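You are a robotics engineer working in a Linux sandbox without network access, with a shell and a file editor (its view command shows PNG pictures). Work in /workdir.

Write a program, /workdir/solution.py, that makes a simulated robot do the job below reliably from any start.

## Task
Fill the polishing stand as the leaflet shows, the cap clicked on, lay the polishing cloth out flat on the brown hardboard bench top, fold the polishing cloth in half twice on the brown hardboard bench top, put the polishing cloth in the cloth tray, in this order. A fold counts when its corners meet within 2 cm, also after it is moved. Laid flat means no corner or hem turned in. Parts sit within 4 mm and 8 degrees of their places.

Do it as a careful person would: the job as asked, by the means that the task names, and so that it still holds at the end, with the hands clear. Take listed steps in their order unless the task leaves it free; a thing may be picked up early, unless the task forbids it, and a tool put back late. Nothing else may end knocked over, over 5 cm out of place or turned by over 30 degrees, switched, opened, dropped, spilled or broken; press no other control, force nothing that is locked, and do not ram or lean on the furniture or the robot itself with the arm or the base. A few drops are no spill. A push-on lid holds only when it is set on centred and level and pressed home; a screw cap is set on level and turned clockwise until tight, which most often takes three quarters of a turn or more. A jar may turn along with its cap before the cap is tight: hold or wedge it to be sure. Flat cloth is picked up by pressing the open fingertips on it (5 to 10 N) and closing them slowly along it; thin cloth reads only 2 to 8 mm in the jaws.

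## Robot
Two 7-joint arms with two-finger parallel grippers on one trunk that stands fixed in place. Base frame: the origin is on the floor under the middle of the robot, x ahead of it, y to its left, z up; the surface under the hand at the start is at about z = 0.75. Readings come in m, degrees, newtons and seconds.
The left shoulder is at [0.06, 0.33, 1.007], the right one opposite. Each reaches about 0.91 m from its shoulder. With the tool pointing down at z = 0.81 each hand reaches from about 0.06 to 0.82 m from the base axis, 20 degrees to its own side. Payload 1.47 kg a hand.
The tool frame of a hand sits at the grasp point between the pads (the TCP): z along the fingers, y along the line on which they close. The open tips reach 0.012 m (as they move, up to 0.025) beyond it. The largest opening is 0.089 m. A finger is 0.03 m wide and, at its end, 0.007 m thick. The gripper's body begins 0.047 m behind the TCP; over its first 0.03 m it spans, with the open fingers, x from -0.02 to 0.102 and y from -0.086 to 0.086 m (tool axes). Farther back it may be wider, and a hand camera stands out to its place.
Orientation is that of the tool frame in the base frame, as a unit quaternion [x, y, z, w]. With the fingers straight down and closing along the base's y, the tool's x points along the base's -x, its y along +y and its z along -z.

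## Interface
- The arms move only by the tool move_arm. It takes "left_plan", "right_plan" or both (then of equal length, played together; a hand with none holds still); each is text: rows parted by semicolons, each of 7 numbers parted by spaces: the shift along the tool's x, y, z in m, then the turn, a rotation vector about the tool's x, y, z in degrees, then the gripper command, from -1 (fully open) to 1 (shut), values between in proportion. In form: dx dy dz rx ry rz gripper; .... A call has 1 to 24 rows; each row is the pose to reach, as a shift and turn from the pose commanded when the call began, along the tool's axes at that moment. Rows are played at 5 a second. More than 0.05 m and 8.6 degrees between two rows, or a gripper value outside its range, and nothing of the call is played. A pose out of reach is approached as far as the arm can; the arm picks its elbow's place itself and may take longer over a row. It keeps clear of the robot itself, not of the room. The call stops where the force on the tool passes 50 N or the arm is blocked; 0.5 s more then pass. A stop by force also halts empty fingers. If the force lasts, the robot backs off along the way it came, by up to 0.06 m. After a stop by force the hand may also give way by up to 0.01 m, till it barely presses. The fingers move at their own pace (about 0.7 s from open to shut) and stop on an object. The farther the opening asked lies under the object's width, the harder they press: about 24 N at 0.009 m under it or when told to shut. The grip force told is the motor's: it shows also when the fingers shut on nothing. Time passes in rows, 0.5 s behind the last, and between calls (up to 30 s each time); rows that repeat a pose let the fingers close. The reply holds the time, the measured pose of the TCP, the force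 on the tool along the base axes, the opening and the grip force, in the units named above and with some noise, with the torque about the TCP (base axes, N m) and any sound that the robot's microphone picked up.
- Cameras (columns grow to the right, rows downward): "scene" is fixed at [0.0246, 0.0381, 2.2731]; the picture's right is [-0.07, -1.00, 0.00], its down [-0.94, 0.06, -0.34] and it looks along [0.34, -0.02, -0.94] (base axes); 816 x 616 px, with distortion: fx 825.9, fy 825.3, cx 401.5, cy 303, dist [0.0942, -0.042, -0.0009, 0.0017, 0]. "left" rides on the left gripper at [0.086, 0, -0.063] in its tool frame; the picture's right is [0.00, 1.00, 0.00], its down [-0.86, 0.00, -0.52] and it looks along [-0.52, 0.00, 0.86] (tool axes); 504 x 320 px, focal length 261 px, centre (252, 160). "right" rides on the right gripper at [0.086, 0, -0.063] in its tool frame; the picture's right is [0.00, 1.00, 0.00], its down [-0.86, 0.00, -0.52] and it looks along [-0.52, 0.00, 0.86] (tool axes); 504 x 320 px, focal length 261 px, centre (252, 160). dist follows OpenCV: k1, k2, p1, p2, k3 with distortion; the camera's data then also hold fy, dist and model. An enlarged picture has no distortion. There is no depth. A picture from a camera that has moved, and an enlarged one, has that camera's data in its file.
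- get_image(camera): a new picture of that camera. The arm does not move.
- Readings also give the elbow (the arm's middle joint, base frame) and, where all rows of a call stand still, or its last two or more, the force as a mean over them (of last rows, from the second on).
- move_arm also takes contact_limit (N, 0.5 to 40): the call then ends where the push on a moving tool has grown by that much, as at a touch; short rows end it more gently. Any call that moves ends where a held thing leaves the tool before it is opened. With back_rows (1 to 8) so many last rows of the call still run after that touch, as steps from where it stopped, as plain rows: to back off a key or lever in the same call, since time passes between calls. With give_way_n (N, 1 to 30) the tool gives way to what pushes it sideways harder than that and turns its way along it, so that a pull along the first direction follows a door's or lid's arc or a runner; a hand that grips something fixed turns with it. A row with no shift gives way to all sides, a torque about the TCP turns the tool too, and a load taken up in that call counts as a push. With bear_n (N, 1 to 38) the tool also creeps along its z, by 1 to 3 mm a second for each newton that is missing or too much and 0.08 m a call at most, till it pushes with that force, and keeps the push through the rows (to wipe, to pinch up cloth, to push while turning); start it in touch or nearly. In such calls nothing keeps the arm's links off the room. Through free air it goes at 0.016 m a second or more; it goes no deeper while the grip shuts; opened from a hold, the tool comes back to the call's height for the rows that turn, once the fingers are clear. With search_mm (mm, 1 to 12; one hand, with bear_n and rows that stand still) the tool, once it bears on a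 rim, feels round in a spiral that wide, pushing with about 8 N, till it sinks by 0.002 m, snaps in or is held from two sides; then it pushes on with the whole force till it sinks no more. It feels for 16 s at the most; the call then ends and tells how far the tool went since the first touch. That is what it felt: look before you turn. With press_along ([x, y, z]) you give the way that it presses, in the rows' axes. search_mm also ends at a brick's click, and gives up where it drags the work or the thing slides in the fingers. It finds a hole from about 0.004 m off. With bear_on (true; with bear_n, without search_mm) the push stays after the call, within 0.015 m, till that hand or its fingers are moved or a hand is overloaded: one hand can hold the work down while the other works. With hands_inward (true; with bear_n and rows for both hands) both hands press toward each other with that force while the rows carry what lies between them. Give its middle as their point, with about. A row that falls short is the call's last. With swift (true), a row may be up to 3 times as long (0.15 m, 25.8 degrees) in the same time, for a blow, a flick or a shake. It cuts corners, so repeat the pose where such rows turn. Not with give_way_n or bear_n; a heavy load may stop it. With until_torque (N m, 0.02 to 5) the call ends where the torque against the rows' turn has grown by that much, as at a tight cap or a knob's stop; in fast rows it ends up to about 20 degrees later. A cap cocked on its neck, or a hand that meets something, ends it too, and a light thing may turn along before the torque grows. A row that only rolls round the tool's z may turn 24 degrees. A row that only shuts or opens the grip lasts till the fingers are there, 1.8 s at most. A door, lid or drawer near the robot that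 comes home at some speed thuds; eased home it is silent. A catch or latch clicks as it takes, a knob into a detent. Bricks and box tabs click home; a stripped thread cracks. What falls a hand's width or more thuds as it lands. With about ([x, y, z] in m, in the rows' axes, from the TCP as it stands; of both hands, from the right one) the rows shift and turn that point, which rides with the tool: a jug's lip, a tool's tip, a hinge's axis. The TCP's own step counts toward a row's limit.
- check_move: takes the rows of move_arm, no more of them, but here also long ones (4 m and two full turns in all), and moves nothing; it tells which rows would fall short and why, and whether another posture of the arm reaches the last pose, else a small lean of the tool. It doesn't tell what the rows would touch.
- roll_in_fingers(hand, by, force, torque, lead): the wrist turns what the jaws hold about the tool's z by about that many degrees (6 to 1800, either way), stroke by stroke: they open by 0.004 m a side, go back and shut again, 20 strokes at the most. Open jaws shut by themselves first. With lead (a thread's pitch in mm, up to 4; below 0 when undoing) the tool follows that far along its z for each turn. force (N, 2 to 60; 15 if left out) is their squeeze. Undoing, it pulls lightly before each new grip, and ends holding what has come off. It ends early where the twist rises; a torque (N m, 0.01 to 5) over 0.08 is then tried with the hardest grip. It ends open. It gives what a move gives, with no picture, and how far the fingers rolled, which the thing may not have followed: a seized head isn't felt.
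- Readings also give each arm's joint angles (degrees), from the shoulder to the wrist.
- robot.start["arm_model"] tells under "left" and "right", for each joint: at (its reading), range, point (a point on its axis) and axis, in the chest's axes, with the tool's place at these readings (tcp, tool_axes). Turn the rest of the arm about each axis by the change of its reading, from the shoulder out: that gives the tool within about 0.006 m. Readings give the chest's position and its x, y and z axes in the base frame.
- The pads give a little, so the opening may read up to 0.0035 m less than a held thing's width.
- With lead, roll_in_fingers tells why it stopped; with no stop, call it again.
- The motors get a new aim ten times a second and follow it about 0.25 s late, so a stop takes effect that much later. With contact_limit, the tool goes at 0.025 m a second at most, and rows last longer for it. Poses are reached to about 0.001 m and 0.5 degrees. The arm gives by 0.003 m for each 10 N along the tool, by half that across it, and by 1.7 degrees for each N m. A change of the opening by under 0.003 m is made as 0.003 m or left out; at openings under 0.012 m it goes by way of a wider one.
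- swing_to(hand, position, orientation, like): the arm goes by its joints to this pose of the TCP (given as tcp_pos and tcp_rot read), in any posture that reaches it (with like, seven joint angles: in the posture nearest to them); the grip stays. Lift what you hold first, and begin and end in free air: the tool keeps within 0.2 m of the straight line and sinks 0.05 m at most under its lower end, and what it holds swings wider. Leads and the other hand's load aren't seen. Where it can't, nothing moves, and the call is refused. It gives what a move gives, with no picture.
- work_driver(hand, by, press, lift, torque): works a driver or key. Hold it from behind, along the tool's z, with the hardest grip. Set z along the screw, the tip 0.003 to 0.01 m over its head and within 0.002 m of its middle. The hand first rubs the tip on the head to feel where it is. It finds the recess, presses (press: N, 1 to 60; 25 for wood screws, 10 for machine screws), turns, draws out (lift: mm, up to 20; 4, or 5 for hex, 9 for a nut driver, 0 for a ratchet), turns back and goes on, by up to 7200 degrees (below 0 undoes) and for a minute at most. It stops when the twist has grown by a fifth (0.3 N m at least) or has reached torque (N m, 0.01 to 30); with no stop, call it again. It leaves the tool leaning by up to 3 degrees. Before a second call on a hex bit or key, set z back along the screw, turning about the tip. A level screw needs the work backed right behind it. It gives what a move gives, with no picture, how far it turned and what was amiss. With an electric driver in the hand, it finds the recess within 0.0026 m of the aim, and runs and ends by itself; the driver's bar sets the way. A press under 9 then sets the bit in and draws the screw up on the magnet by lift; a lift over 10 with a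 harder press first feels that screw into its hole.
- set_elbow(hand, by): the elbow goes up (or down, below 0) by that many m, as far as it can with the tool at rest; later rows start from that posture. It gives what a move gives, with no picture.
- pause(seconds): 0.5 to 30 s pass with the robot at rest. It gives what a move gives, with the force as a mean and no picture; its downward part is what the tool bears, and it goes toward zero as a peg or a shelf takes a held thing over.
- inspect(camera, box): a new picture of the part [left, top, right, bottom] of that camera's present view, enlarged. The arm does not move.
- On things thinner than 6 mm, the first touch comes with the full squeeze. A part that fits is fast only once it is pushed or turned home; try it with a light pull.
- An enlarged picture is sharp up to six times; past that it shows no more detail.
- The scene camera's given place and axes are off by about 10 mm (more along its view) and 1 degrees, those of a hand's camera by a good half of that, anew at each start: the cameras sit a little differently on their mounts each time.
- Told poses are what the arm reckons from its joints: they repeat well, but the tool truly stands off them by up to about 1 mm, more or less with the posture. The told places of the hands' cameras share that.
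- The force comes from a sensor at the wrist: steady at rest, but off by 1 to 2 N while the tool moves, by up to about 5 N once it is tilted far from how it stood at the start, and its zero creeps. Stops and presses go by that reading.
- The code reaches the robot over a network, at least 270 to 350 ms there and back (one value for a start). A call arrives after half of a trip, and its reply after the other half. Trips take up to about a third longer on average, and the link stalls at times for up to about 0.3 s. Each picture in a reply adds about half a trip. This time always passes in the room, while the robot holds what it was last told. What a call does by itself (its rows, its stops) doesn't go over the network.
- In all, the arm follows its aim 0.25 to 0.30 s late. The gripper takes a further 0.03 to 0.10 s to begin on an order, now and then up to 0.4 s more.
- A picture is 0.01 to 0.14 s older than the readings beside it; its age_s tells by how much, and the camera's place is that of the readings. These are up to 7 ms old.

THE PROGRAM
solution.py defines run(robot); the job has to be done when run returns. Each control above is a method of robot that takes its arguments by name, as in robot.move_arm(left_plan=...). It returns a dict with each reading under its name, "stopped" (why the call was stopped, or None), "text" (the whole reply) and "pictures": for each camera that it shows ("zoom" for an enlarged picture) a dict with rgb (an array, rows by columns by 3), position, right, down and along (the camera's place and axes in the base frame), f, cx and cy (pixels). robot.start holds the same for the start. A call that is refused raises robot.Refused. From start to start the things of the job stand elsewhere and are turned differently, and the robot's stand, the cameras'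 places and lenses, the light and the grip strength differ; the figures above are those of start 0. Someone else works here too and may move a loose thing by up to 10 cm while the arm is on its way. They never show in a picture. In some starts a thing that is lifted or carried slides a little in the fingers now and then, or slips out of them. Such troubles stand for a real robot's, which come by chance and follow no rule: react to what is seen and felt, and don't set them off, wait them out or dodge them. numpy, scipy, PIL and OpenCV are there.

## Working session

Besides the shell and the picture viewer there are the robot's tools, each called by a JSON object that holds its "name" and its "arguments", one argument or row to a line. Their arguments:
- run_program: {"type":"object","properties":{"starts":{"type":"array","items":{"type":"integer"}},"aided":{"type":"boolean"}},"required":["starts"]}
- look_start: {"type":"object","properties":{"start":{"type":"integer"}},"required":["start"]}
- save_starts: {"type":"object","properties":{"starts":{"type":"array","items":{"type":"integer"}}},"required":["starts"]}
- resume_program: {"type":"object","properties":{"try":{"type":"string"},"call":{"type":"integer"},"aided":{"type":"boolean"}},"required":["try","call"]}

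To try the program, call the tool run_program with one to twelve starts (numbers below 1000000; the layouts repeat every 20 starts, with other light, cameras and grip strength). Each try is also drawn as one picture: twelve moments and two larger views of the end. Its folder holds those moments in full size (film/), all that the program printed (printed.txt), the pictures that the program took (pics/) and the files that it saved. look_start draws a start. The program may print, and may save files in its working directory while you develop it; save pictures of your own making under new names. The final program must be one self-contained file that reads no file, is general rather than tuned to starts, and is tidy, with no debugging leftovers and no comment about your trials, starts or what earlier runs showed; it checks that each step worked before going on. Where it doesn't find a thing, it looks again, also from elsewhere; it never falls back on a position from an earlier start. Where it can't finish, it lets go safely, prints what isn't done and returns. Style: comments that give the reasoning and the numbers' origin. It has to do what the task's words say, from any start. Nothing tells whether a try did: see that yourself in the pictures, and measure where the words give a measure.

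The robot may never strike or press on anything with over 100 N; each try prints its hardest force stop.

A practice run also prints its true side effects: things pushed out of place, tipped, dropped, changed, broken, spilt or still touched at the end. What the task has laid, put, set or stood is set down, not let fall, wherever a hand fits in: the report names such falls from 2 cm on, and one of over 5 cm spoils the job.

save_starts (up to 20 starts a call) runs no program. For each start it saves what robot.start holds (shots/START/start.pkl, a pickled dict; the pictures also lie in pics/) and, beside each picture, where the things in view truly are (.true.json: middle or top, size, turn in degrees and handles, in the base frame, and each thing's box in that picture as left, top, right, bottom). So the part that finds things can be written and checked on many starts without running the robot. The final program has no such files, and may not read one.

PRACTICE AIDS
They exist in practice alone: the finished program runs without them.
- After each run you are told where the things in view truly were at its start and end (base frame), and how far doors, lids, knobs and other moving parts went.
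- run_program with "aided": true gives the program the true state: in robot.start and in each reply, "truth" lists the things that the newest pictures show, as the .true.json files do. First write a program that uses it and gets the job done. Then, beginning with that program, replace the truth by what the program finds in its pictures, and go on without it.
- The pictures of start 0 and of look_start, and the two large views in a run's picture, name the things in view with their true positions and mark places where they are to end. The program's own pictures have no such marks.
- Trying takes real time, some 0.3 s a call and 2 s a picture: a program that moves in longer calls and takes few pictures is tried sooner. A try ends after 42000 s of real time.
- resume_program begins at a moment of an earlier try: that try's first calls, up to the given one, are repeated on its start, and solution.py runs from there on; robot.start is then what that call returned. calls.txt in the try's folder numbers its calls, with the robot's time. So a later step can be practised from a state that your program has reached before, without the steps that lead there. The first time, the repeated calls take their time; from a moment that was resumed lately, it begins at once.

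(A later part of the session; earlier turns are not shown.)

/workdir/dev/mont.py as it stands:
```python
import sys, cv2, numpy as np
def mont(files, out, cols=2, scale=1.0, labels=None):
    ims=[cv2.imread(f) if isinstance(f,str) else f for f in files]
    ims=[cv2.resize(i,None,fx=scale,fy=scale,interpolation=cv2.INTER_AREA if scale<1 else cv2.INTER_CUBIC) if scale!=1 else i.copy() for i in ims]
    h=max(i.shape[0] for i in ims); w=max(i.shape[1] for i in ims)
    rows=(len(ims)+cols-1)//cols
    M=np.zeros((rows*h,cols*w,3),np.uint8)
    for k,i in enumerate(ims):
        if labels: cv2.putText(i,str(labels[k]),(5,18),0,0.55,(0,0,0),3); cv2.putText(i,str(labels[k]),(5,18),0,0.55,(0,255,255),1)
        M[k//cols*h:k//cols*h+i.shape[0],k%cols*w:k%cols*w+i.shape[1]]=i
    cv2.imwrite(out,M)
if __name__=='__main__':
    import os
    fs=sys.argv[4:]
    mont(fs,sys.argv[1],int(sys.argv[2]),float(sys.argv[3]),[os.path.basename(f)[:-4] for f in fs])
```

```bash
cd /workdir && cut -c1-220 runs/063_start110/log.txt; ls runs/063_start110; python3 dev/mont.py /tmp/m.png 4 0.9 runs/063_start110/top_*.png runs/063_start110/z_*.png
```

```text
VARIANT ops=['one','turn','two','stow'],spy=1
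tray [ 0.6368 -0.3693] 79.12446087234952 1.0
LOOK heap t=615 n=3 r=0 area 1.018 sides 307 313 316 308 diag 432 447 box 319 320 wav 6 whole True flat True flaws 1.8 0.8 1.3 0.7
  TRUE open 1.0 top 19 sides 304 302 312 315 diag 444 427 at [[-148, 163, 5], [-154, -141, 19], [146, -170, 7], [166, 141, 1]]
  drape -2.3345552264579794 take True way True
   differs 0.00 0.00
   landed l h 0.7 F 8 r h 0.4 F 9
   pinch l w 2.9 r w 2.6
   T pinchl [[424, 146, 4], [416, -166, 17], [676, -189, 7], [691, 124, 1]] top 0.771
   T pinchr [[424, 146, 4], [416, -166, 17], [676, -189, 7], [691, 124, 1]] top 0.771
   lifted 0.0029 0.0026
   T hang [[544, 137, 10], [529, -173, 17], [551, -181, 10], [564, 131, 11]] top 0.917
   T hangl [[545, 137, 10], [532, -173, 17], [554, -181, 10], [564, 131, 11]] top 0.917
   T hangr [[545, 137, 10], [532, -174, 16], [555, -181, 10], [564, 131, 11]] top 0.917
   T downl [[469, 149, 4], [474, -161, 15], [475, -171, 1], [476, 143, 1]] top 0.778
   T downr [[469, 149, 4], [474, -161, 15], [475, -171, 1], [476, 143, 1]] top 0.778
LOOK drape1 t=654 n=23 r=2 area 0.527 sides 320 156 322 163 diag 359 358 box 164 322 wav 4 whole True flat False flaws 1.5 1.0 1.5 1.0
  TRUE open 0.53 top 15 sides 311 17 314 9 diag 320 305 at [[-78, 158, 3], [-73, -153, 15], [-73, -162, 1], [-72, 152, 1]]
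   G drape1 [  9.  17. 305. 311. 314. 320.] [[-78, 158, 3], [-73, -153, 15], [-73, -162, 1], [-72, 152, 1]]
   differs 0.00 0.00
   swivelled right -90 [0. 0.] None [0.2 1.  5.6]
LOOK swivel t=676 n=33 r=3 area 0.519 sides 157 312 159 318 diag 354 351 box 321 163 wav 6 whole True flat False flaws 1.2 0.8 0.9 1.3
  TRUE open 0.53 top 14 sides 309 16 312 8 diag 317 303 at [[155, 83, 4], [-153, 67, 14], [-162, 67, 1], [150, 77, 1]]
   G swivel [  8.  16. 303. 309. 312. 317.] [[155, 83, 4], [-153, 67, 14], [-162, 67, 1], [150, 77, 1]]
  drape 3.223616882496401 take True way True
   differs 0.00 0.01
   landed l h 1.0 F 8 r h 0.4 F 7
   pinch l w 6.7 r w 2.6
   T pinchl [[692, 69, 4], [423, 52, 17], [402, 51, 1], [696, 61, 1]] top 0.777
   T pinchr [[692, 69, 4], [423, 52, 17], [402, 51, 1], [696, 61, 1]] top 0.777
   lifted 0.0026 0.0026
   T hang [[577, 62, 13], [527, 50, 12], [510, 34, 4], [620, -14, 1]] top 0.919
   T hangl [[572, 62, 12], [527, 50, 12], [510, 34, 4], [620, -14, 1]] top 0.919
   T hangr [[572, 62, 12], [528, 50, 11], [510, 34, 4], [620, -14, 1]] top 0.919
   T downl [[500, 67, 1], [475, 62, 6], [449, 26, 15], [530, -54, 1]] top 0.786
   T downr [[500, 67, 1], [475, 62, 6], [449, 26, 15], [530, -54, 1]] top 0.786
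LOOK drape2 t=728 n=55 r=5 area 0.299 sides 146 158 181 162 diag 199 253 box 198 195 wav 34 whole True flat False flaws 3.0 2.2 2.7 1.4 0.6 2.7
  TRUE open 0.31 top 40 sides 16 52 106 124 diag 64 111 at [[-68, 79, 1], [-67, 65, 8], [-94, 35, 40], [-27, -38, 1]]
   G drape2 [ 16.  52.  64. 106. 111. 124.] [[-68, 79, 1], [-67, 65, 8], [-94, 35, 40], [-27, -38, 1]]
tray [ 0.6355 -0.3754] 79.05229847537557 0.6832977712562214
   differs 0.00 0.01
   swivelled right -37 [0. 0.] None [-1.2 -0.4  6.2]
LOOK swivel t=759 n=70 r=6 area 0.297 sides 154 144 159 188 diag 252 199 box 196 197 wav 33 whole True flat False flaws 2.6 0.9 1.1 2.9 2.9
  TRUE open 0.3 top 36 sides 13 54 105 125 diag 65 116 at [[-1, 104, 1], [-6, 96, 10], [-52, 84, 36], [-42, -14, 1]]
   G swivel [ 13.  54.  65. 105. 116. 125.] [[-1, 104, 1], [-6, 96, 10], [-52, 84, 36], [-42, -14, 1]]
PUT False
calls.txt
film
film.png
log.txt
pics
printed.txt
rec.pkl
solution.py
top_01_heap.png
top_02_drape1.png
top_03_swivel.png
top_04_drape2.png
top_05_swivel.png
z_00_pinchl.png
z_01_pinchr.png
z_02_hangl.png
z_03_hangr.png
z_04_downl.png
z_05_downr.png
z_06_pinchl.png
z_07_pinchr.png
z_08_hangl.png
z_09_hangr.png
z_10_downl.png
z_11_downr.png
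```

View /tmp/m.png

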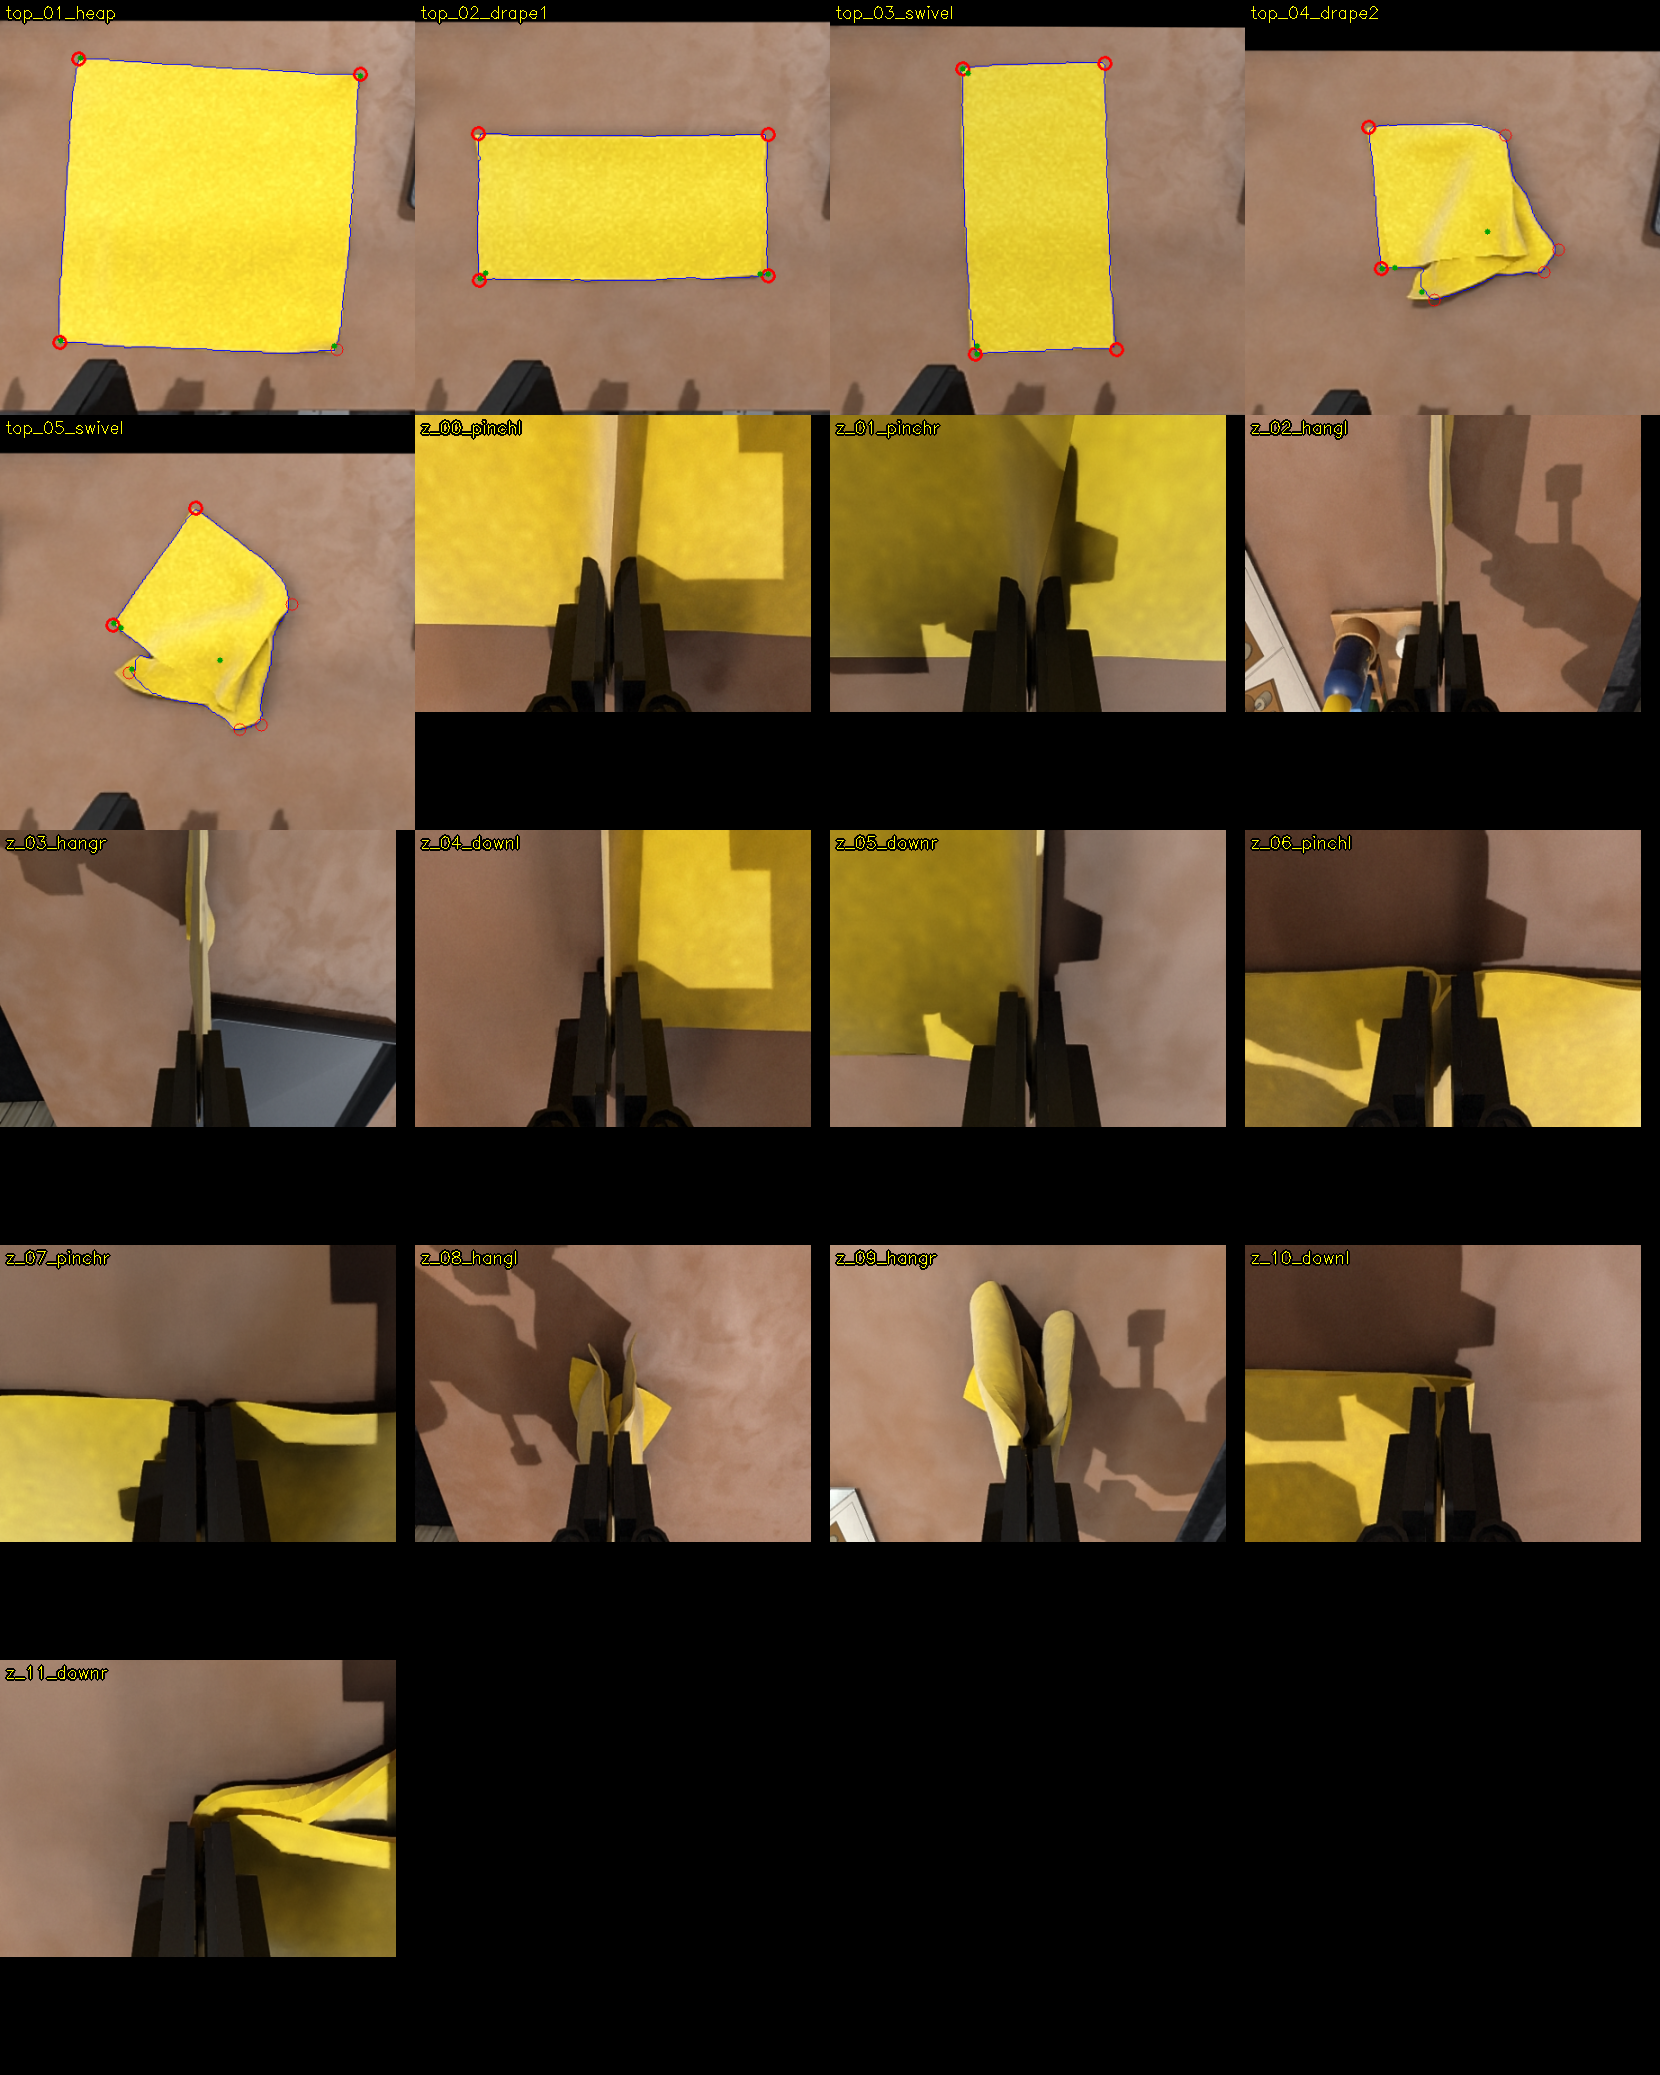

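```bash
cd /workdir && tail -42 runs/063_start110/calls.txt | head -8 | cut -c1-150; cat > dev/queue.txt <<'E'
ops=['two'],spy=1,opening2=0.085
ops=['two'],spy=1,opening2=0.07,press2=10,inset2=(0.022,0.015)
E
```

```text
302 669.7 s move_arm
303 671.6 s move_arm
304 676.3 s move_arm
305 676.8 s get_image
306 677.3 s get_image
307 682.8 s move_arm
308 683.2 s get_image
309 685.6 s move_arm
```

{"name": "resume_program", "arguments": {
  "try": "063_start110",
  "call": 303,
  "aided": true
}}

```text
start 110: the program ran to its end; ended at 728 s after 24 calls; force stops 0; side effects: none; picture: runs/064_start110/film.png
truly, at the start (base frame, m): compound bar middle [0.548, 0.548, 0.78], turned -116.0 degrees; compound bar middle [0.422, 0.277, 0.78], turned -166.0 degrees; compound bar middle [0.479, 0.435, 0.78], turned 55.0 degrees; compound bar middle [0.529, 0.225, 0.78], turned -168.0 degrees; felt wheel middle [0.456, 0.081, 0.76], turned 175.0 degrees; felt wheel middle [0.431, 0.192, 0.76], turned -12.0 degrees; felt wheel middle [0.398, 0.381, 0.76], turned 90.0 degrees; felt wheel middle [0.486, 0.367, 0.76], turned -25.0 degrees; alloy polish middle [0.533, 0.119, 0.795], turned 154.0 degrees; polish cap middle [0.496, 0.584, 0.758], turned -37.0 degrees; polishing cloth middle [0.531, -0.022, 0.768], its own corners [[0.604, 0.062, 0.751], [0.607, -0.072, 0.751], [0.571, -0.126, 0.751], [0.371, -0.007, 0.751]], 36% lying open; brown hardboard bench top top [0.7, 0.01, 0.75], turned -90.0 degrees; polish tray top [0.639, -0.374, 0.754], turned -101.0 degrees; polishing stand middle [0.635, 0.345, 0.769], turned -90.0 degrees; leaflet middle [0.851, 0.321, 0.883], turned -88.0 degrees; cloth tray middle [0.639, -0.374, 0.765], turned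 -101.0 degrees
truly, at the end (base frame, m): compound bar middle [0.667, 0.436, 0.788], turned 180.0 degrees; compound bar middle [0.667, 0.393, 0.788], turned -90.0 degrees; compound bar middle [0.667, 0.352, 0.788], turned 90.0 degrees; compound bar middle [0.666, 0.31, 0.788], turned 90.0 degrees; felt wheel middle [0.599, 0.319, 0.768], turned -127.0 degrees; felt wheel middle [0.6, 0.428, 0.768], turned 0.0 degrees; felt wheel middle [0.6, 0.374, 0.768], turned 87.0 degrees; felt wheel middle [0.599, 0.266, 0.768], turned -120.0 degrees; alloy polish middle [0.662, 0.261, 0.803], turned -119.0 degrees; polish cap middle [0.662, 0.261, 0.844], turned -79.0 degrees; polishing cloth middle [0.57, -0.018, 0.757], its own corners [[0.5, 0.053, 0.751], [0.493, 0.045, 0.758], [0.489, 0.012, 0.753], [0.489, 0.041, 0.751]], 26% lying open; brown hardboard bench top top [0.7, 0.01, 0.75], turned -90.0 degrees; polish tray top [0.639, -0.374, 0.754], turned -101.0 degrees; polishing stand middle [0.634, 0.347, 0.769], turned -91.0 degrees; cloth tray middle [0.639, -0.374, 0.765], turned -101.0 degrees
```

{"name": "resume_program", "arguments": {
  "try": "063_start110",
  "call": 303,
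  "aided": true
}}

```text
start 110: the program ran to its end; ended at 723 s after 24 calls; force stops 0; side effects: none; picture: runs/065_start110/film.png
truly, at the start (base frame, m): compound bar middle [0.548, 0.548, 0.78], turned -116.0 degrees; compound bar middle [0.422, 0.277, 0.78], turned -166.0 degrees; compound bar middle [0.479, 0.435, 0.78], turned 55.0 degrees; compound bar middle [0.529, 0.225, 0.78], turned -168.0 degrees; felt wheel middle [0.456, 0.081, 0.76], turned 175.0 degrees; felt wheel middle [0.431, 0.192, 0.76], turned -12.0 degrees; felt wheel middle [0.398, 0.381, 0.76], turned 90.0 degrees; felt wheel middle [0.486, 0.367, 0.76], turned -25.0 degrees; alloy polish middle [0.533, 0.119, 0.795], turned 154.0 degrees; polish cap middle [0.496, 0.584, 0.758], turned -37.0 degrees; polishing cloth middle [0.531, -0.022, 0.768], its own corners [[0.604, 0.062, 0.751], [0.607, -0.072, 0.751], [0.571, -0.126, 0.751], [0.371, -0.007, 0.751]], 36% lying open; brown hardboard bench top top [0.7, 0.01, 0.75], turned -90.0 degrees; polish tray top [0.639, -0.374, 0.754], turned -101.0 degrees; polishing stand middle [0.635, 0.345, 0.769], turned -90.0 degrees; leaflet middle [0.851, 0.321, 0.883], turned -88.0 degrees; cloth tray middle [0.639, -0.374, 0.765], turned -101.0 degrees
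truly, at the end (base frame, m): compound bar middle [0.667, 0.436, 0.788], turned 180.0 degrees; compound bar middle [0.667, 0.393, 0.788], turned -90.0 degrees; compound bar middle [0.667, 0.352, 0.788], turned 90.0 degrees; compound bar middle [0.666, 0.31, 0.788], turned 90.0 degrees; felt wheel middle [0.599, 0.319, 0.768], turned -127.0 degrees; felt wheel middle [0.6, 0.428, 0.768], turned 0.0 degrees; felt wheel middle [0.6, 0.374, 0.768], turned 87.0 degrees; felt wheel middle [0.599, 0.266, 0.768], turned -120.0 degrees; alloy polish middle [0.662, 0.261, 0.803], turned -119.0 degrees; polish cap middle [0.662, 0.261, 0.844], turned -79.0 degrees; polishing cloth middle [0.602, 0.011, 0.758], its own corners [[0.59, 0.109, 0.751], [0.552, 0.094, 0.764], [0.521, 0.087, 0.753], [0.531, 0.08, 0.751]], 27% lying open; brown hardboard bench top top [0.7, 0.01, 0.75], turned -90.0 degrees; polish tray top [0.639, -0.374, 0.754], turned -101.0 degrees; polishing stand middle [0.634, 0.347, 0.769], turned -91.0 degrees; cloth tray middle [0.639, -0.374, 0.765], turned -101.0 degrees
```

```bash
cd /workdir; for r in 064 065; do cut -c1-170 runs/${r}_start110/log.txt | grep -v -E "TRUE|pinchr|hang[lr]|downr"; done; python3 dev/mont.py /tmp/m.png 4 0.8 runs/06[45]_start110/top_02*.png runs/06[45]_start110/z_0[0-4]*.png
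```

```text
VARIANT ops=['two'],spy=1,opening2=0.085
tray [ 0.6368 -0.3693] 79.12446087234952 1.0
LOOK heap t=676 n=3 r=2 area 0.519 sides 312 159 318 156 diag 352 353 box 321 163 wav 6 whole True flat False flaws 1.2 0.8 0.9 1.3
   G heap [  8.  16. 303. 309. 312. 317.] [[155, 83, 4], [-153, 67, 14], [-162, 67, 1], [150, 77, 1]]
  drape 2.9112889617529163 take True way True
   differs 0.00 0.01
   landed l h 0.6 F 6 r h 0.6 F 8
   pinch l w 4.8 r w 5.1
   T pinchl [[671, 71, 3], [441, 59, 16], [427, 61, 1], [667, 67, 1]] top 0.79
   lifted 0.0048 0.0051
   T hang [[565, 67, 14], [528, 53, 17], [509, 32, 1], [545, 60, 12]] top 0.917
   T downl [[489, 69, 1], [473, 61, 13], [468, 23, 1], [476, 59, 1]] top 0.801
LOOK drape2 t=727 n=24 r=6 area 0.265 sides 144 153 160 150 diag 220 208 box 174 162 wav 14 whole True flat False flaws 2.0 1.7 1.3 2.8
   G drape2 [ 9. 13. 16. 29. 34. 42.] [[-74, 70, 1], [-81, 62, 8], [-85, 29, 3], [-85, 58, 1]]
VARIANT ops=['two'],spy=1,opening2=0.07,press2=10,inset2=(0.022,0.015)
tray [ 0.6368 -0.3693] 79.12446087234952 1.0
LOOK heap t=676 n=3 r=0 area 0.516 sides 318 158 317 156 diag 355 352 box 320 163 wav 5 whole True flat False flaws 1.1 0.8 0.8 0.9
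   G heap [  8.  16. 303. 309. 312. 317.] [[155, 83, 4], [-153, 67, 14], [-162, 67, 1], [150, 77, 1]]
  drape 1.8164205781796454 take False way False
   differs 0.00 0.01
   landed l h 0.7 F 10 r h 0.3 F 11
   pinch l w 4.5 r w 3.8
   T pinchl [[647, 95, 1], [439, 64, 17], [420, 64, 1], [683, 71, 1]] top 0.777
   lifted 0.0045 0.0045
   T hang [[575, 93, 32], [526, 68, 23], [536, 71, 1], [575, 64, 1]] top 0.907
   T downl [[527, 102, 1], [485, 82, 15], [462, 76, 3], [472, 68, 1]] top 0.789
LOOK drape2 t=722 n=24 r=3 area 0.264 sides 163 150 161 135 diag 208 223 box 172 179 wav 28 whole True flat False flaws 1.9 1.2 1.9 2.6 1.9
   G drape2 [12. 28. 34. 43. 66. 72.] [[-8, 97, 1], [-46, 82, 14], [-77, 75, 3], [-67, 68, 1]]
```

View /tmp/m.png

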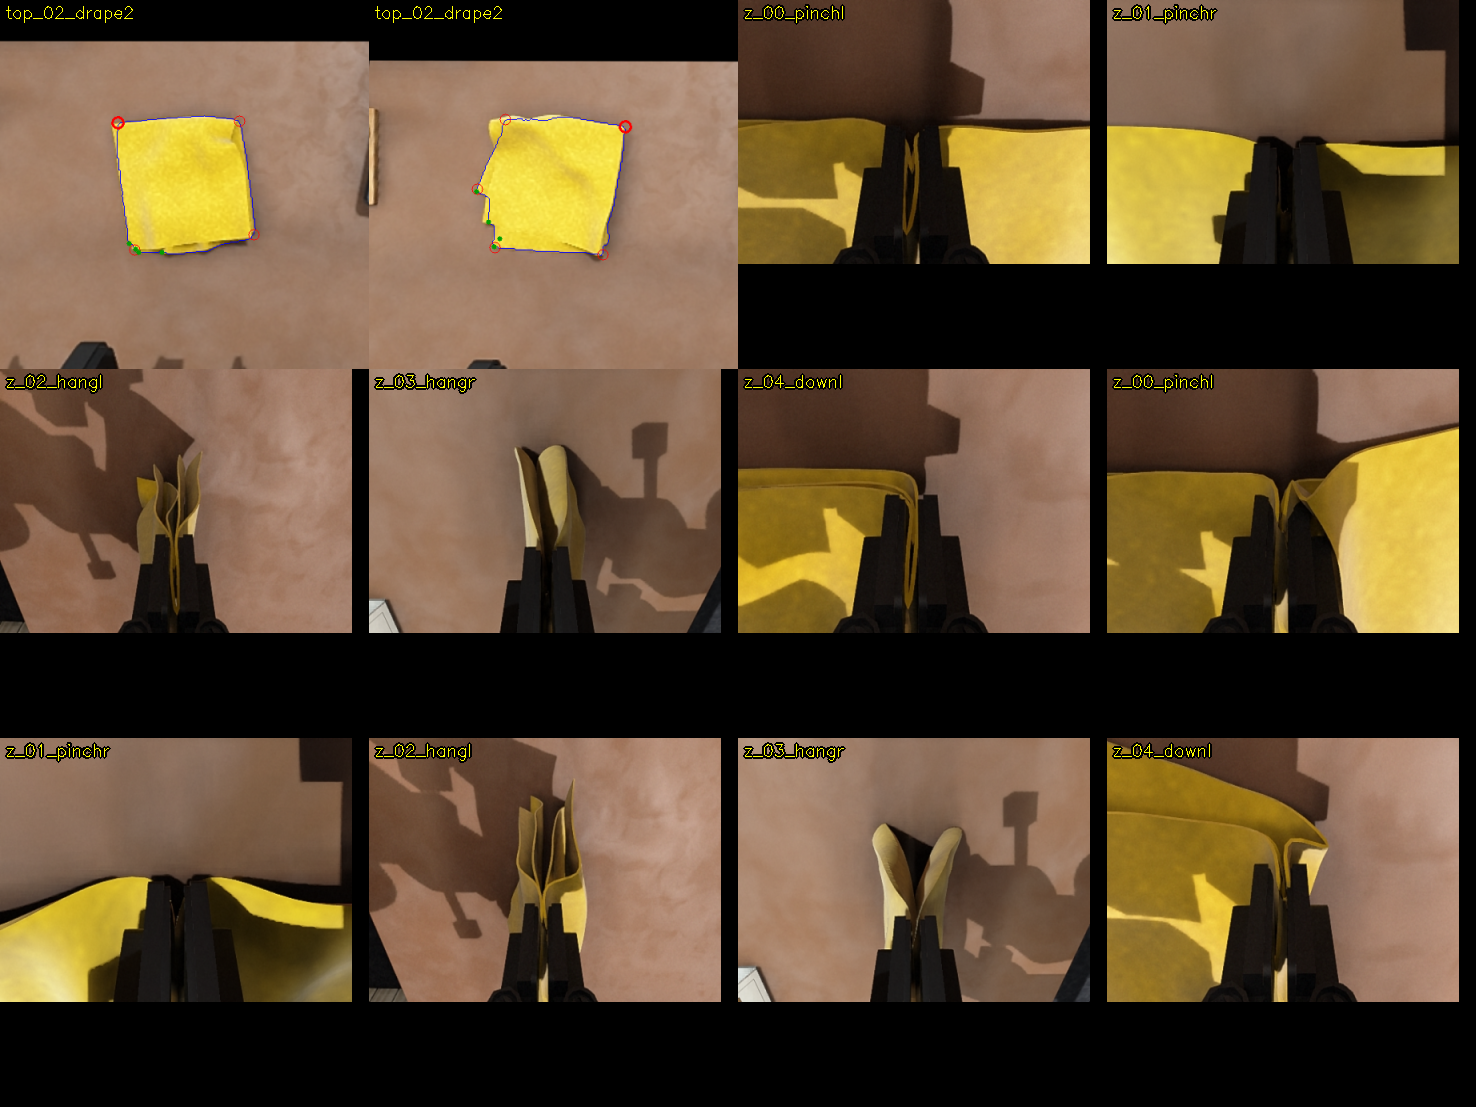

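```bash
cd /workdir && cat src/10_motion.py
```

```text
import copy
import itertools
import math
import re
from functools import cached_property

import cv2
import numpy as np
from scipy import ndimage, optimize, spatial
from scipy.spatial.transform import Rotation

# ----------------------------------------------------------------------------
# Motion
# ----------------------------------------------------------------------------

OPEN = 0.089            # largest opening of a gripper, m
FINGER_HALF = 0.015     # half a finger's width
ROW_STEP = 0.048        # just under the 0.05 m that a row may travel
ROW_TURN = 8.3          # just under the 8.6 degrees that a row may turn
MAX_ROWS = 24
CAMERA_LEAN = 31.1      # a hand camera looks this many degrees off the fingers
STRAIGHT = 40           # with the elbow bent by fewer degrees the arm is as good as straight
SHORT = "an arm fell short"
X, Y = np.eye(2)
UP = np.array([0.0, 0.0, 1.0])


class Trouble(Exception):
    """A step did not work; the message says which."""


def tip_reach(opening):
    """How far the fingertips stand beyond the TCP.

    The fingers ride on 0.055 m links, which gives the 0.012 m (open) to
    0.025 m that the robot's description states.
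    """
    return math.sqrt(0.055 ** 2 - (opening / 2 - 0.009) ** 2) - 0.030


def finger_boxes(opening):
    """The fingers as boxes (low, high) in the tool frame, measured from a side view.

    A finger is 0.007 m thick over its last 0.011 m and 0.012 m up to 0.04 m
    from its tip; above that its links flare outward.
    """
    tip, half, boxes = tip_reach(opening), opening / 2, []
    for low, high, inner, outer in ((0.0, 0.011, 0.0, 0.007), (0.011, 0.040, 0.0, 0.012),
                                    (0.040, 0.047, -0.004, 0.021), (0.047, 0.054, -0.008, 0.033),
                                    (0.054, 0.075, -0.008, 0.048)):
        for side in (-1, 1):
            y = sorted((side * (half + inner), side * (half + outer)))
            boxes.append(([-0.016, y[0], tip - high], [0.016, y[1], tip - low]))
    return boxes


def hand_boxes(opening):
    """Fingers with their links, palm, camera and wrist as boxes, from the description and side views."""
    links = min(opening / 2 + 0.048, 0.086)
    return finger_boxes(opening) + [([-0.022, -links, -0.11], [0.022, links, -0.05]),
                                    ([-0.02, -0.05, -0.077], [0.05, 0.05, -0.047]),
                                    ([0.05, -0.045, -0.115], [0.105, 0.045, -0.047]),
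                                    ([-0.05, -0.055, -0.25], [0.055, 0.055, -0.077])]


def clearance(boxes, p, R, points):
    """The least distance from boxes that ride with the tool to points in the room."""
    local = (points - p) @ R
    local = local[np.abs(local[:, :2]).max(axis=1) < 0.14]
    if not len(local):
        return 0.03
    return min(np.linalg.norm(np.maximum(np.maximum(low - local, local - high), 0), axis=1).min()
               for low, high in boxes)


def lowest(boxes, p, R):
    """The height of the lowest corner of boxes that ride with the tool."""
    return p[2] + min(np.minimum(R[2] * low, R[2] * high).sum() for low, high in boxes)


def box_corners(low, high):
    return np.array(list(itertools.product(*zip(low, high))), float)


def wrap(angle, period=360.0):
    """The equivalent of an angle in degrees that lies nearest to zero."""
    return (angle + period / 2) % period - period / 2


def heading(v):
    return math.degrees(math.atan2(v[1], v[0]))


def direction(angle):
    return np.array([math.cos(math.radians(angle)), math.sin(math.radians(angle))])


def left_of(v):
    return np.array([-v[1], v[0]])


def spun(v, angle):
    return v[0] * direction(angle) + v[1] * direction(angle + 90)


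def at(xy, z):
    return np.array([xy[0], xy[1], z], float)


def unit(v):
    return np.asarray(v, float) / max(np.linalg.norm(v), 1e-12)


def turn(axis, degrees):
    return Rotation.from_rotvec(unit(axis) * math.radians(degrees)).as_matrix()


def tool(yaw, pitch=0.0, roll=0.0):
    """Tool axes with the fingers down and the camera on the side `yaw`.

    A positive pitch swings the fingertips toward the camera's side, so that
    the camera looks straight down at CAMERA_LEAN; roll swings them along y.
    """
    c, s = direction(yaw)
    down = np.array([[c, s, 0.0], [s, -c, 0.0], [0.0, 0.0, -1.0]])
    return down @ turn([0, 1, 0], pitch) @ turn([1, 0, 0], roll)


def frame(p, R=None):
    T = np.eye(4)
    T[:3, 3] = p
    if R is not None:
        T[:3, :3] = R
    return T


def split(T):
    return T[:3, 3], T[:3, :3]


def moved(T, points):
    return np.asarray(points, float) @ T[:3, :3].T + T[:3, 3]


def rotvec(matrix):
    return np.degrees(Rotation.from_matrix(matrix).as_rotvec())


class Arm:
    """What is known of one arm: its last readings and its kinematics."""

    def __init__(self, name, model, chest):
        self.name = name
        self.model = model
        self.chest = chest
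        self.shoulder = (chest + model["point"][0])[:2]
        self.limits = np.array(model["range"])
        self.grip = OPEN                   # the opening last asked for
        self.mount = np.zeros(6)           # correction of the camera's told pose
        self.bench = None                  # the bench's colour in this camera

    def read(self, reply):
        key = self.name + "_"
        if key + "tcp_pos" not in reply:
            return
        self.p = np.array(reply[key + "tcp_pos"], float)
        self.R = Rotation.from_quat(reply[key + "tcp_rot"]).as_matrix()
        self.force = np.array(reply[key + "wrist_force"], float)
        self.width = float(reply[key + "width"])
        self.joints = np.array(reply[key + "joint angles"], float)

    @property
    def pose(self):
        return frame(self.p, self.R)

    @property
    def tip(self):
        return self.p + tip_reach(self.width) * self.R[:, 2]

    def azimuth(self, xy):
        return heading(np.asarray(xy)[:2] - self.shoulder)

    def twist(self, p, R):
        """How far the camera's side is turned from the outward direction; the last joint ends near 180."""
        return wrap(heading(R[:, 0]) - self.azimuth(p))

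    def reaches(self, p, R):
        return abs(self.twist(p, R)) < 150 and self.posture(p, R) is not None

    def drawn_in(self, p, R):
        """A place on the way, drawn toward the shoulder if need be: high up the arm reaches less far."""
        out = at(p[:2] - self.shoulder, 0)
        while np.linalg.norm(out) > 0.5 and not self.bends(at(self.shoulder, p[2]) + out, R):
            out -= 0.01 * unit(out)
        return at(self.shoulder, p[2]) + out if np.linalg.norm(out) > 0.5 else p

    def bends(self, p, R):
        """Whether a pose is reached with some bend left in the elbow."""
        q = self.posture(p, R)
        return q is not None and q[3] > STRAIGHT

    def leaning(self, tip, R, opening=0.0, most=60):
        """The pose that brings the fingertips to `tip`, leaning from R no more than reach calls for."""
        axis = at(direction(self.azimuth(tip) - 90), 0)
        sense = 1 if np.linalg.norm(tip[:2] - self.shoulder) > 0.4 else -1
        for lean in range(0, most + 1, 3):
            axes = turn(axis, sense * lean) @ R
            p = tip - tip_reach(opening) * axes[:, 2]
            if self.bends(p, axes):
                break
        return p, axes

    def spheres(self, p, R, opening):
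        """Middles and radii of spheres that cover the arm and hand at a pose; None if it is out of reach."""
        q = self.posture(p, R)
        if q is None:
            return None
        _, _, points, axes = self.forward(q)
        shoulder, elbow, wrist = points[1], points[3], points[4]
        forearm = wrist + axes[4] * ((elbow - wrist) @ axes[4])
        hand = moved(frame(p, R), [[0, 0, -0.25], [0, 0, -0.07], [0.05, 0, -0.09], [0.086, 0, -0.07],
                                   [0, opening / 2 + 0.02, -0.045], [0, -opening / 2 - 0.02, -0.045],
                                   [0, opening / 2, 0], [0, -opening / 2, 0]])
        links = ((shoulder, elbow, 0.07), (forearm, wrist, 0.055), (wrist, hand[0], 0.055), (hand[0], hand[1], 0.047),
                 (hand[2], hand[3], 0.033), (hand[4], hand[5], 0.028), (hand[6], hand[7], 0.019))
        return np.concatenate([np.c_[np.linspace(a, b, 8), np.full(8, radius)] for a, b, radius in links])

    def passes(self, p, R, points):
        """Whether a pose is in reach with the arm's links clear of some points."""
        if not self.reaches(p, R):
            return False
        links = self.spheres(p, R, OPEN)[:24]
        return (spatial.distance.cdist(links[:, :3], points[::7]) - links[:, 3:]).min(initial=1.0) > 0.015

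    def route(self, p, R, spacing=0.09, least=1):
        """Poses on the way to a goal that neither wind up the wrist nor graze the shoulder."""
        twists = self.twist(self.p, self.R), self.twist(p, R)
        leans = [turn(UP, -heading(axes[:, 0])) @ axes for axes in (self.R, R)]
        lean = Rotation.from_matrix(leans[0].T @ leans[1]).as_rotvec()
        # Six degrees of turn count like 0.01 m of way.
        turning = abs(twists[1] - twists[0]) + np.degrees(np.linalg.norm(lean))
        count = max(least, math.ceil(max(np.linalg.norm(p - self.p), turning / 600) / spacing))
        nearest = min(0.24, *(np.linalg.norm(end[:2] - self.shoulder) for end in (self.p, p)))
        poses = []
        for s in np.arange(1, count + 1) / count:
            place = self.p + s * (p - self.p)
            out = place[:2] - self.shoulder
            place[:2] = self.shoulder + unit(out) * max(np.linalg.norm(out), nearest)
            yaw = self.azimuth(place) + twists[0] + s * (twists[1] - twists[0])
            poses.append((place, turn(UP, yaw) @ leans[0] @ Rotation.from_rotvec(s * lean).as_matrix()))
        return poses

    def forward(self, joints):
        """Tool place and axes, and each joint's point and axis, at these angles."""
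        R, t, points, axes = np.eye(3), np.zeros(3), [], []
        for q, q0, point, axis in zip(joints, self.model["at"], self.model["point"], self.model["axis"]):
            points.append(R @ point + t + self.chest)
            axes.append(R @ unit(axis))
            step = turn(axis, q - q0)
            t = t + R @ (point - step @ point)
            R = R @ step
        return (R @ self.model["tcp"] + t + self.chest, R @ np.array(self.model["tool_axes"]).T,
                np.array(points), np.array(axes))

    def posture(self, p, R):
        """Joint angles for a pose with the elbow above the arm's plane, or None."""
        sense = np.sign(self.model["axis"][0][2])
        azimuth = self.azimuth(p)
        q = np.array([sense * azimuth, 5.0, 0.0, 100.0, 0.0, 75.0,
                      sense * wrap(azimuth - heading(R[:, 0] + 1e-3 * R[:, 2]))])
        free = [0, 1, 3, 4, 5, 6]
        for _ in range(60):
            place, axes_now, points, axes = self.forward(q)
            error = np.r_[p - place, 0.3 * np.radians(rotvec(R @ axes_now.T))]
            if np.linalg.norm(error) < 1e-3:
                inside = np.all((q > self.limits[:, 0] + 3) & (q < self.limits[:, 1] - 3))
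                return q if inside else None
            J = np.vstack([np.cross(axes, place - points).T, 0.3 * axes.T])[:, free]
            step = np.degrees(np.linalg.solve(J.T @ J + 1e-4 * np.eye(6), J.T @ error))
            q[free] += step / max(1.0, np.abs(step).max() / 20)
        return None


class Rig:
    """The robot, with moves given as poses in the base frame."""

    def __init__(self, robot):
        self.robot = robot
        start = robot.start
        chest = np.array(start["chest position"], float)
        self.left = Arm("left", start["arm_model"]["left"], chest)
        self.right = Arm("right", start["arm_model"]["right"], chest)
        self.arms = (self.left, self.right)
        self.snapped = False               # whether something has been heard to snap home
        self.note(start)

    def note(self, reply):
        self.reply = reply
        self.snapped |= "snap" in str(reply.get("heard"))
        for arm in self.arms:
            arm.read(reply)
        return reply

    def other(self, arm):
        return self.right if arm is self.left else self.left

    def play(self, plans, **options):
        """Play {arm: [(place, axes, opening), ...]} row by row.

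        Returns why it stopped, if it did, and the number of rows behind it.
        """
        count = len(next(iter(plans.values())))
        for first in range(0, count, MAX_ROWS):
            texts, done = {}, min(first + MAX_ROWS, count)
            for arm, rows in plans.items():
                texts[arm.name + "_plan"] = "; ".join(
                    " ".join("%.5f" % x for x in (*arm.R.T @ (p - arm.p), *rotvec(arm.R.T @ R), 1 - 2 * opening / OPEN))
                    for p, R, opening in rows[first:done])
            try:
                stop = self.note(self.robot.move_arm(**texts, **options))["stopped"]
            except self.robot.Refused:
                return SHORT, first
            # A hand that bears on something finds its own height.
            astray = max(np.linalg.norm((rows[done - 1][0] - arm.p)[:2 if "bear_n" in options else 3])
                         for arm, rows in plans.items())
            if not stop and astray > 0.012:
                log("   SHORT %.3f" % astray, [l for l in self.reply["text"].split("\n") if "row" in l])  #D
                stop = SHORT
            row = re.search(r"row (\d+)", self.reply["text"]) if stop else None
            done = min(first + int(row.group(1)), done) if row else done
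            for arm, rows in plans.items():
                arm.grip = rows[done - 1][2]
            if stop:
                return stop, done
        return None, count

    def rows(self, paths, step):
        """Cut {arm: [(place, axes, opening), ...]} into rows, the arms in step; None keeps what went before."""
        last = {arm: (arm.p, arm.R, arm.grip) for arm in paths}
        plans = {arm: [] for arm in paths}
        for k in range(max(len(path) for path in paths.values())):
            goal, rows = {}, 1
            for arm, path in paths.items():
                point = path[k] if k < len(path) else (None, None, None)
                goal[arm] = [old if new is None else new for old, new in zip(last[arm], point)]
                rows = max(rows, math.ceil(np.linalg.norm(goal[arm][0] - last[arm][0]) / min(step, ROW_STEP) - 1e-6),
                           math.ceil(np.linalg.norm(rotvec(last[arm][1].T @ goal[arm][1])) / (ROW_TURN - 1)))
            for arm in paths:
                (p0, R0, w0), (p1, R1, w1) = last[arm], goal[arm]
                swing = Rotation.from_matrix(R0.T @ R1).as_rotvec()
                for s in np.arange(1, rows + 1) / rows:
                    plans[arm].append((p0 + s * (p1 - p0), R0 @ Rotation.from_rotvec(s * swing).as_matrix(),
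                                       w0 + s * (w1 - w0)))
                last[arm] = goal[arm]
        return plans

    def follow(self, paths, step=0.04, onward=False, **options):
        """Move along paths; returns why that ended early, if it did.

        `step` is the length of a row, so five times it is the speed. An arm that
        has fallen behind is sent on from where it is. Cloth that settles in the
        fingers stops the robot as if it had lost its load; `onward` goes on after that too.
        """
        for _ in range(5):
            plans = self.rows(paths, step)
            stop, done = self.play(plans, **options)
            if not (stop == SHORT or onward and "left the tool" in (stop or "")):
                break
            paths = {arm: rows[min(done, len(rows) - 1):] for arm, rows in plans.items()}
        return stop

    def stay(self, arms, rows, **options):
        return self.follow({arm: [(None, None, None)] * rows for arm in arms}, **options)

    def go(self, arm, p=None, R=None, width=None, step=0.04, **options):
        return self.follow({arm: [(p, R, width)]}, step, **options)

    def travel(self, goals, height=0.0, step=0.04):
        """Rise to `height` if lower, cross over and come down to {arm: (place, axes, opening)}.

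        Returns what went amiss, if anything.
        """
        count = max(len(arm.route(p, R)) for arm, (p, R, _) in goals.items())
        paths = {}
        for arm, (p, R, width) in goals.items():
            top = max(height, min(arm.p[2], p[2]))
            paths[arm] = [(arm.drawn_in(at(place, max(place[2], top)), axes), axes, width if k else None)
                          for k, (place, axes) in enumerate([(arm.p, arm.R)] + arm.route(p, R, least=count))]
            paths[arm].append((p, None, None))
        stop = self.follow(paths, step)
        # Where an arm lags or has been loaded, a second, short move takes up the rest.
        if not stop and any(np.linalg.norm(arm.p - goal[0]) > 0.002 for arm, goal in goals.items()):
            stop = self.follow({arm: [goal] for arm, goal in goals.items()}, step)
        return stop

    def set_grip(self, arm, width, rows=1, **options):
        widths = np.linspace(arm.grip, width, rows + 1)[1:]
        return self.follow({arm: [(None, None, w) for w in widths]}, **options)

    def swing(self, arm, p, R):
        """Go by the joints into the plain elbow-up posture; False if the robot refuses."""
        like = arm.posture(p, R)
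        if like is None:
            return False
        try:
            self.note(self.robot.swing_to(hand=arm.name, position=[float(x) for x in p],
                                          orientation=[float(x) for x in Rotation.from_matrix(R).as_quat()],
                                          like=[float(x) for x in like]))
        except self.robot.Refused:
            return False
        return True

    def unwind(self, arm):
        """Rows let the elbow wander; once it is far round, swing back to the plain posture up high."""
        if abs(arm.joints[2]) > 75 or abs(arm.joints[4]) > 120:
            xy = arm.shoulder + [0.36, 0.0]
            self.travel({arm: (at(xy, 1.08), arm.R, None)}, 1.08)
            self.swing(arm, at(xy, 1.09), tool(0))

    def park(self, arm):
        """Hold a hand high up before its shoulder, out of the other's way."""
        p = at(arm.shoulder * [1, 1.35] + [0.32, 0.0], 1.08)
        if self.travel({arm: (p, tool(0), OPEN)}, p[2], ROW_STEP):
            self.swing(arm, p, tool(0))

    def views_from(self, arm, poses, height):
        views = []
        for p, R in poses:
            self.travel({arm: (p, R, OPEN)}, height, ROW_STEP)
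            views.append(self.look(arm))
        return views

    def pause(self, seconds=0.5):
        self.note(self.robot.pause(seconds=seconds))

    def look(self, arm):
        picture = self.robot.get_image(camera=arm.name)["pictures"][arm.name]
        view = View(picture, arm.mount, arm.width, arm.bench)
        if arm.bench is None:
            arm.bench = view.bench
        return view
```

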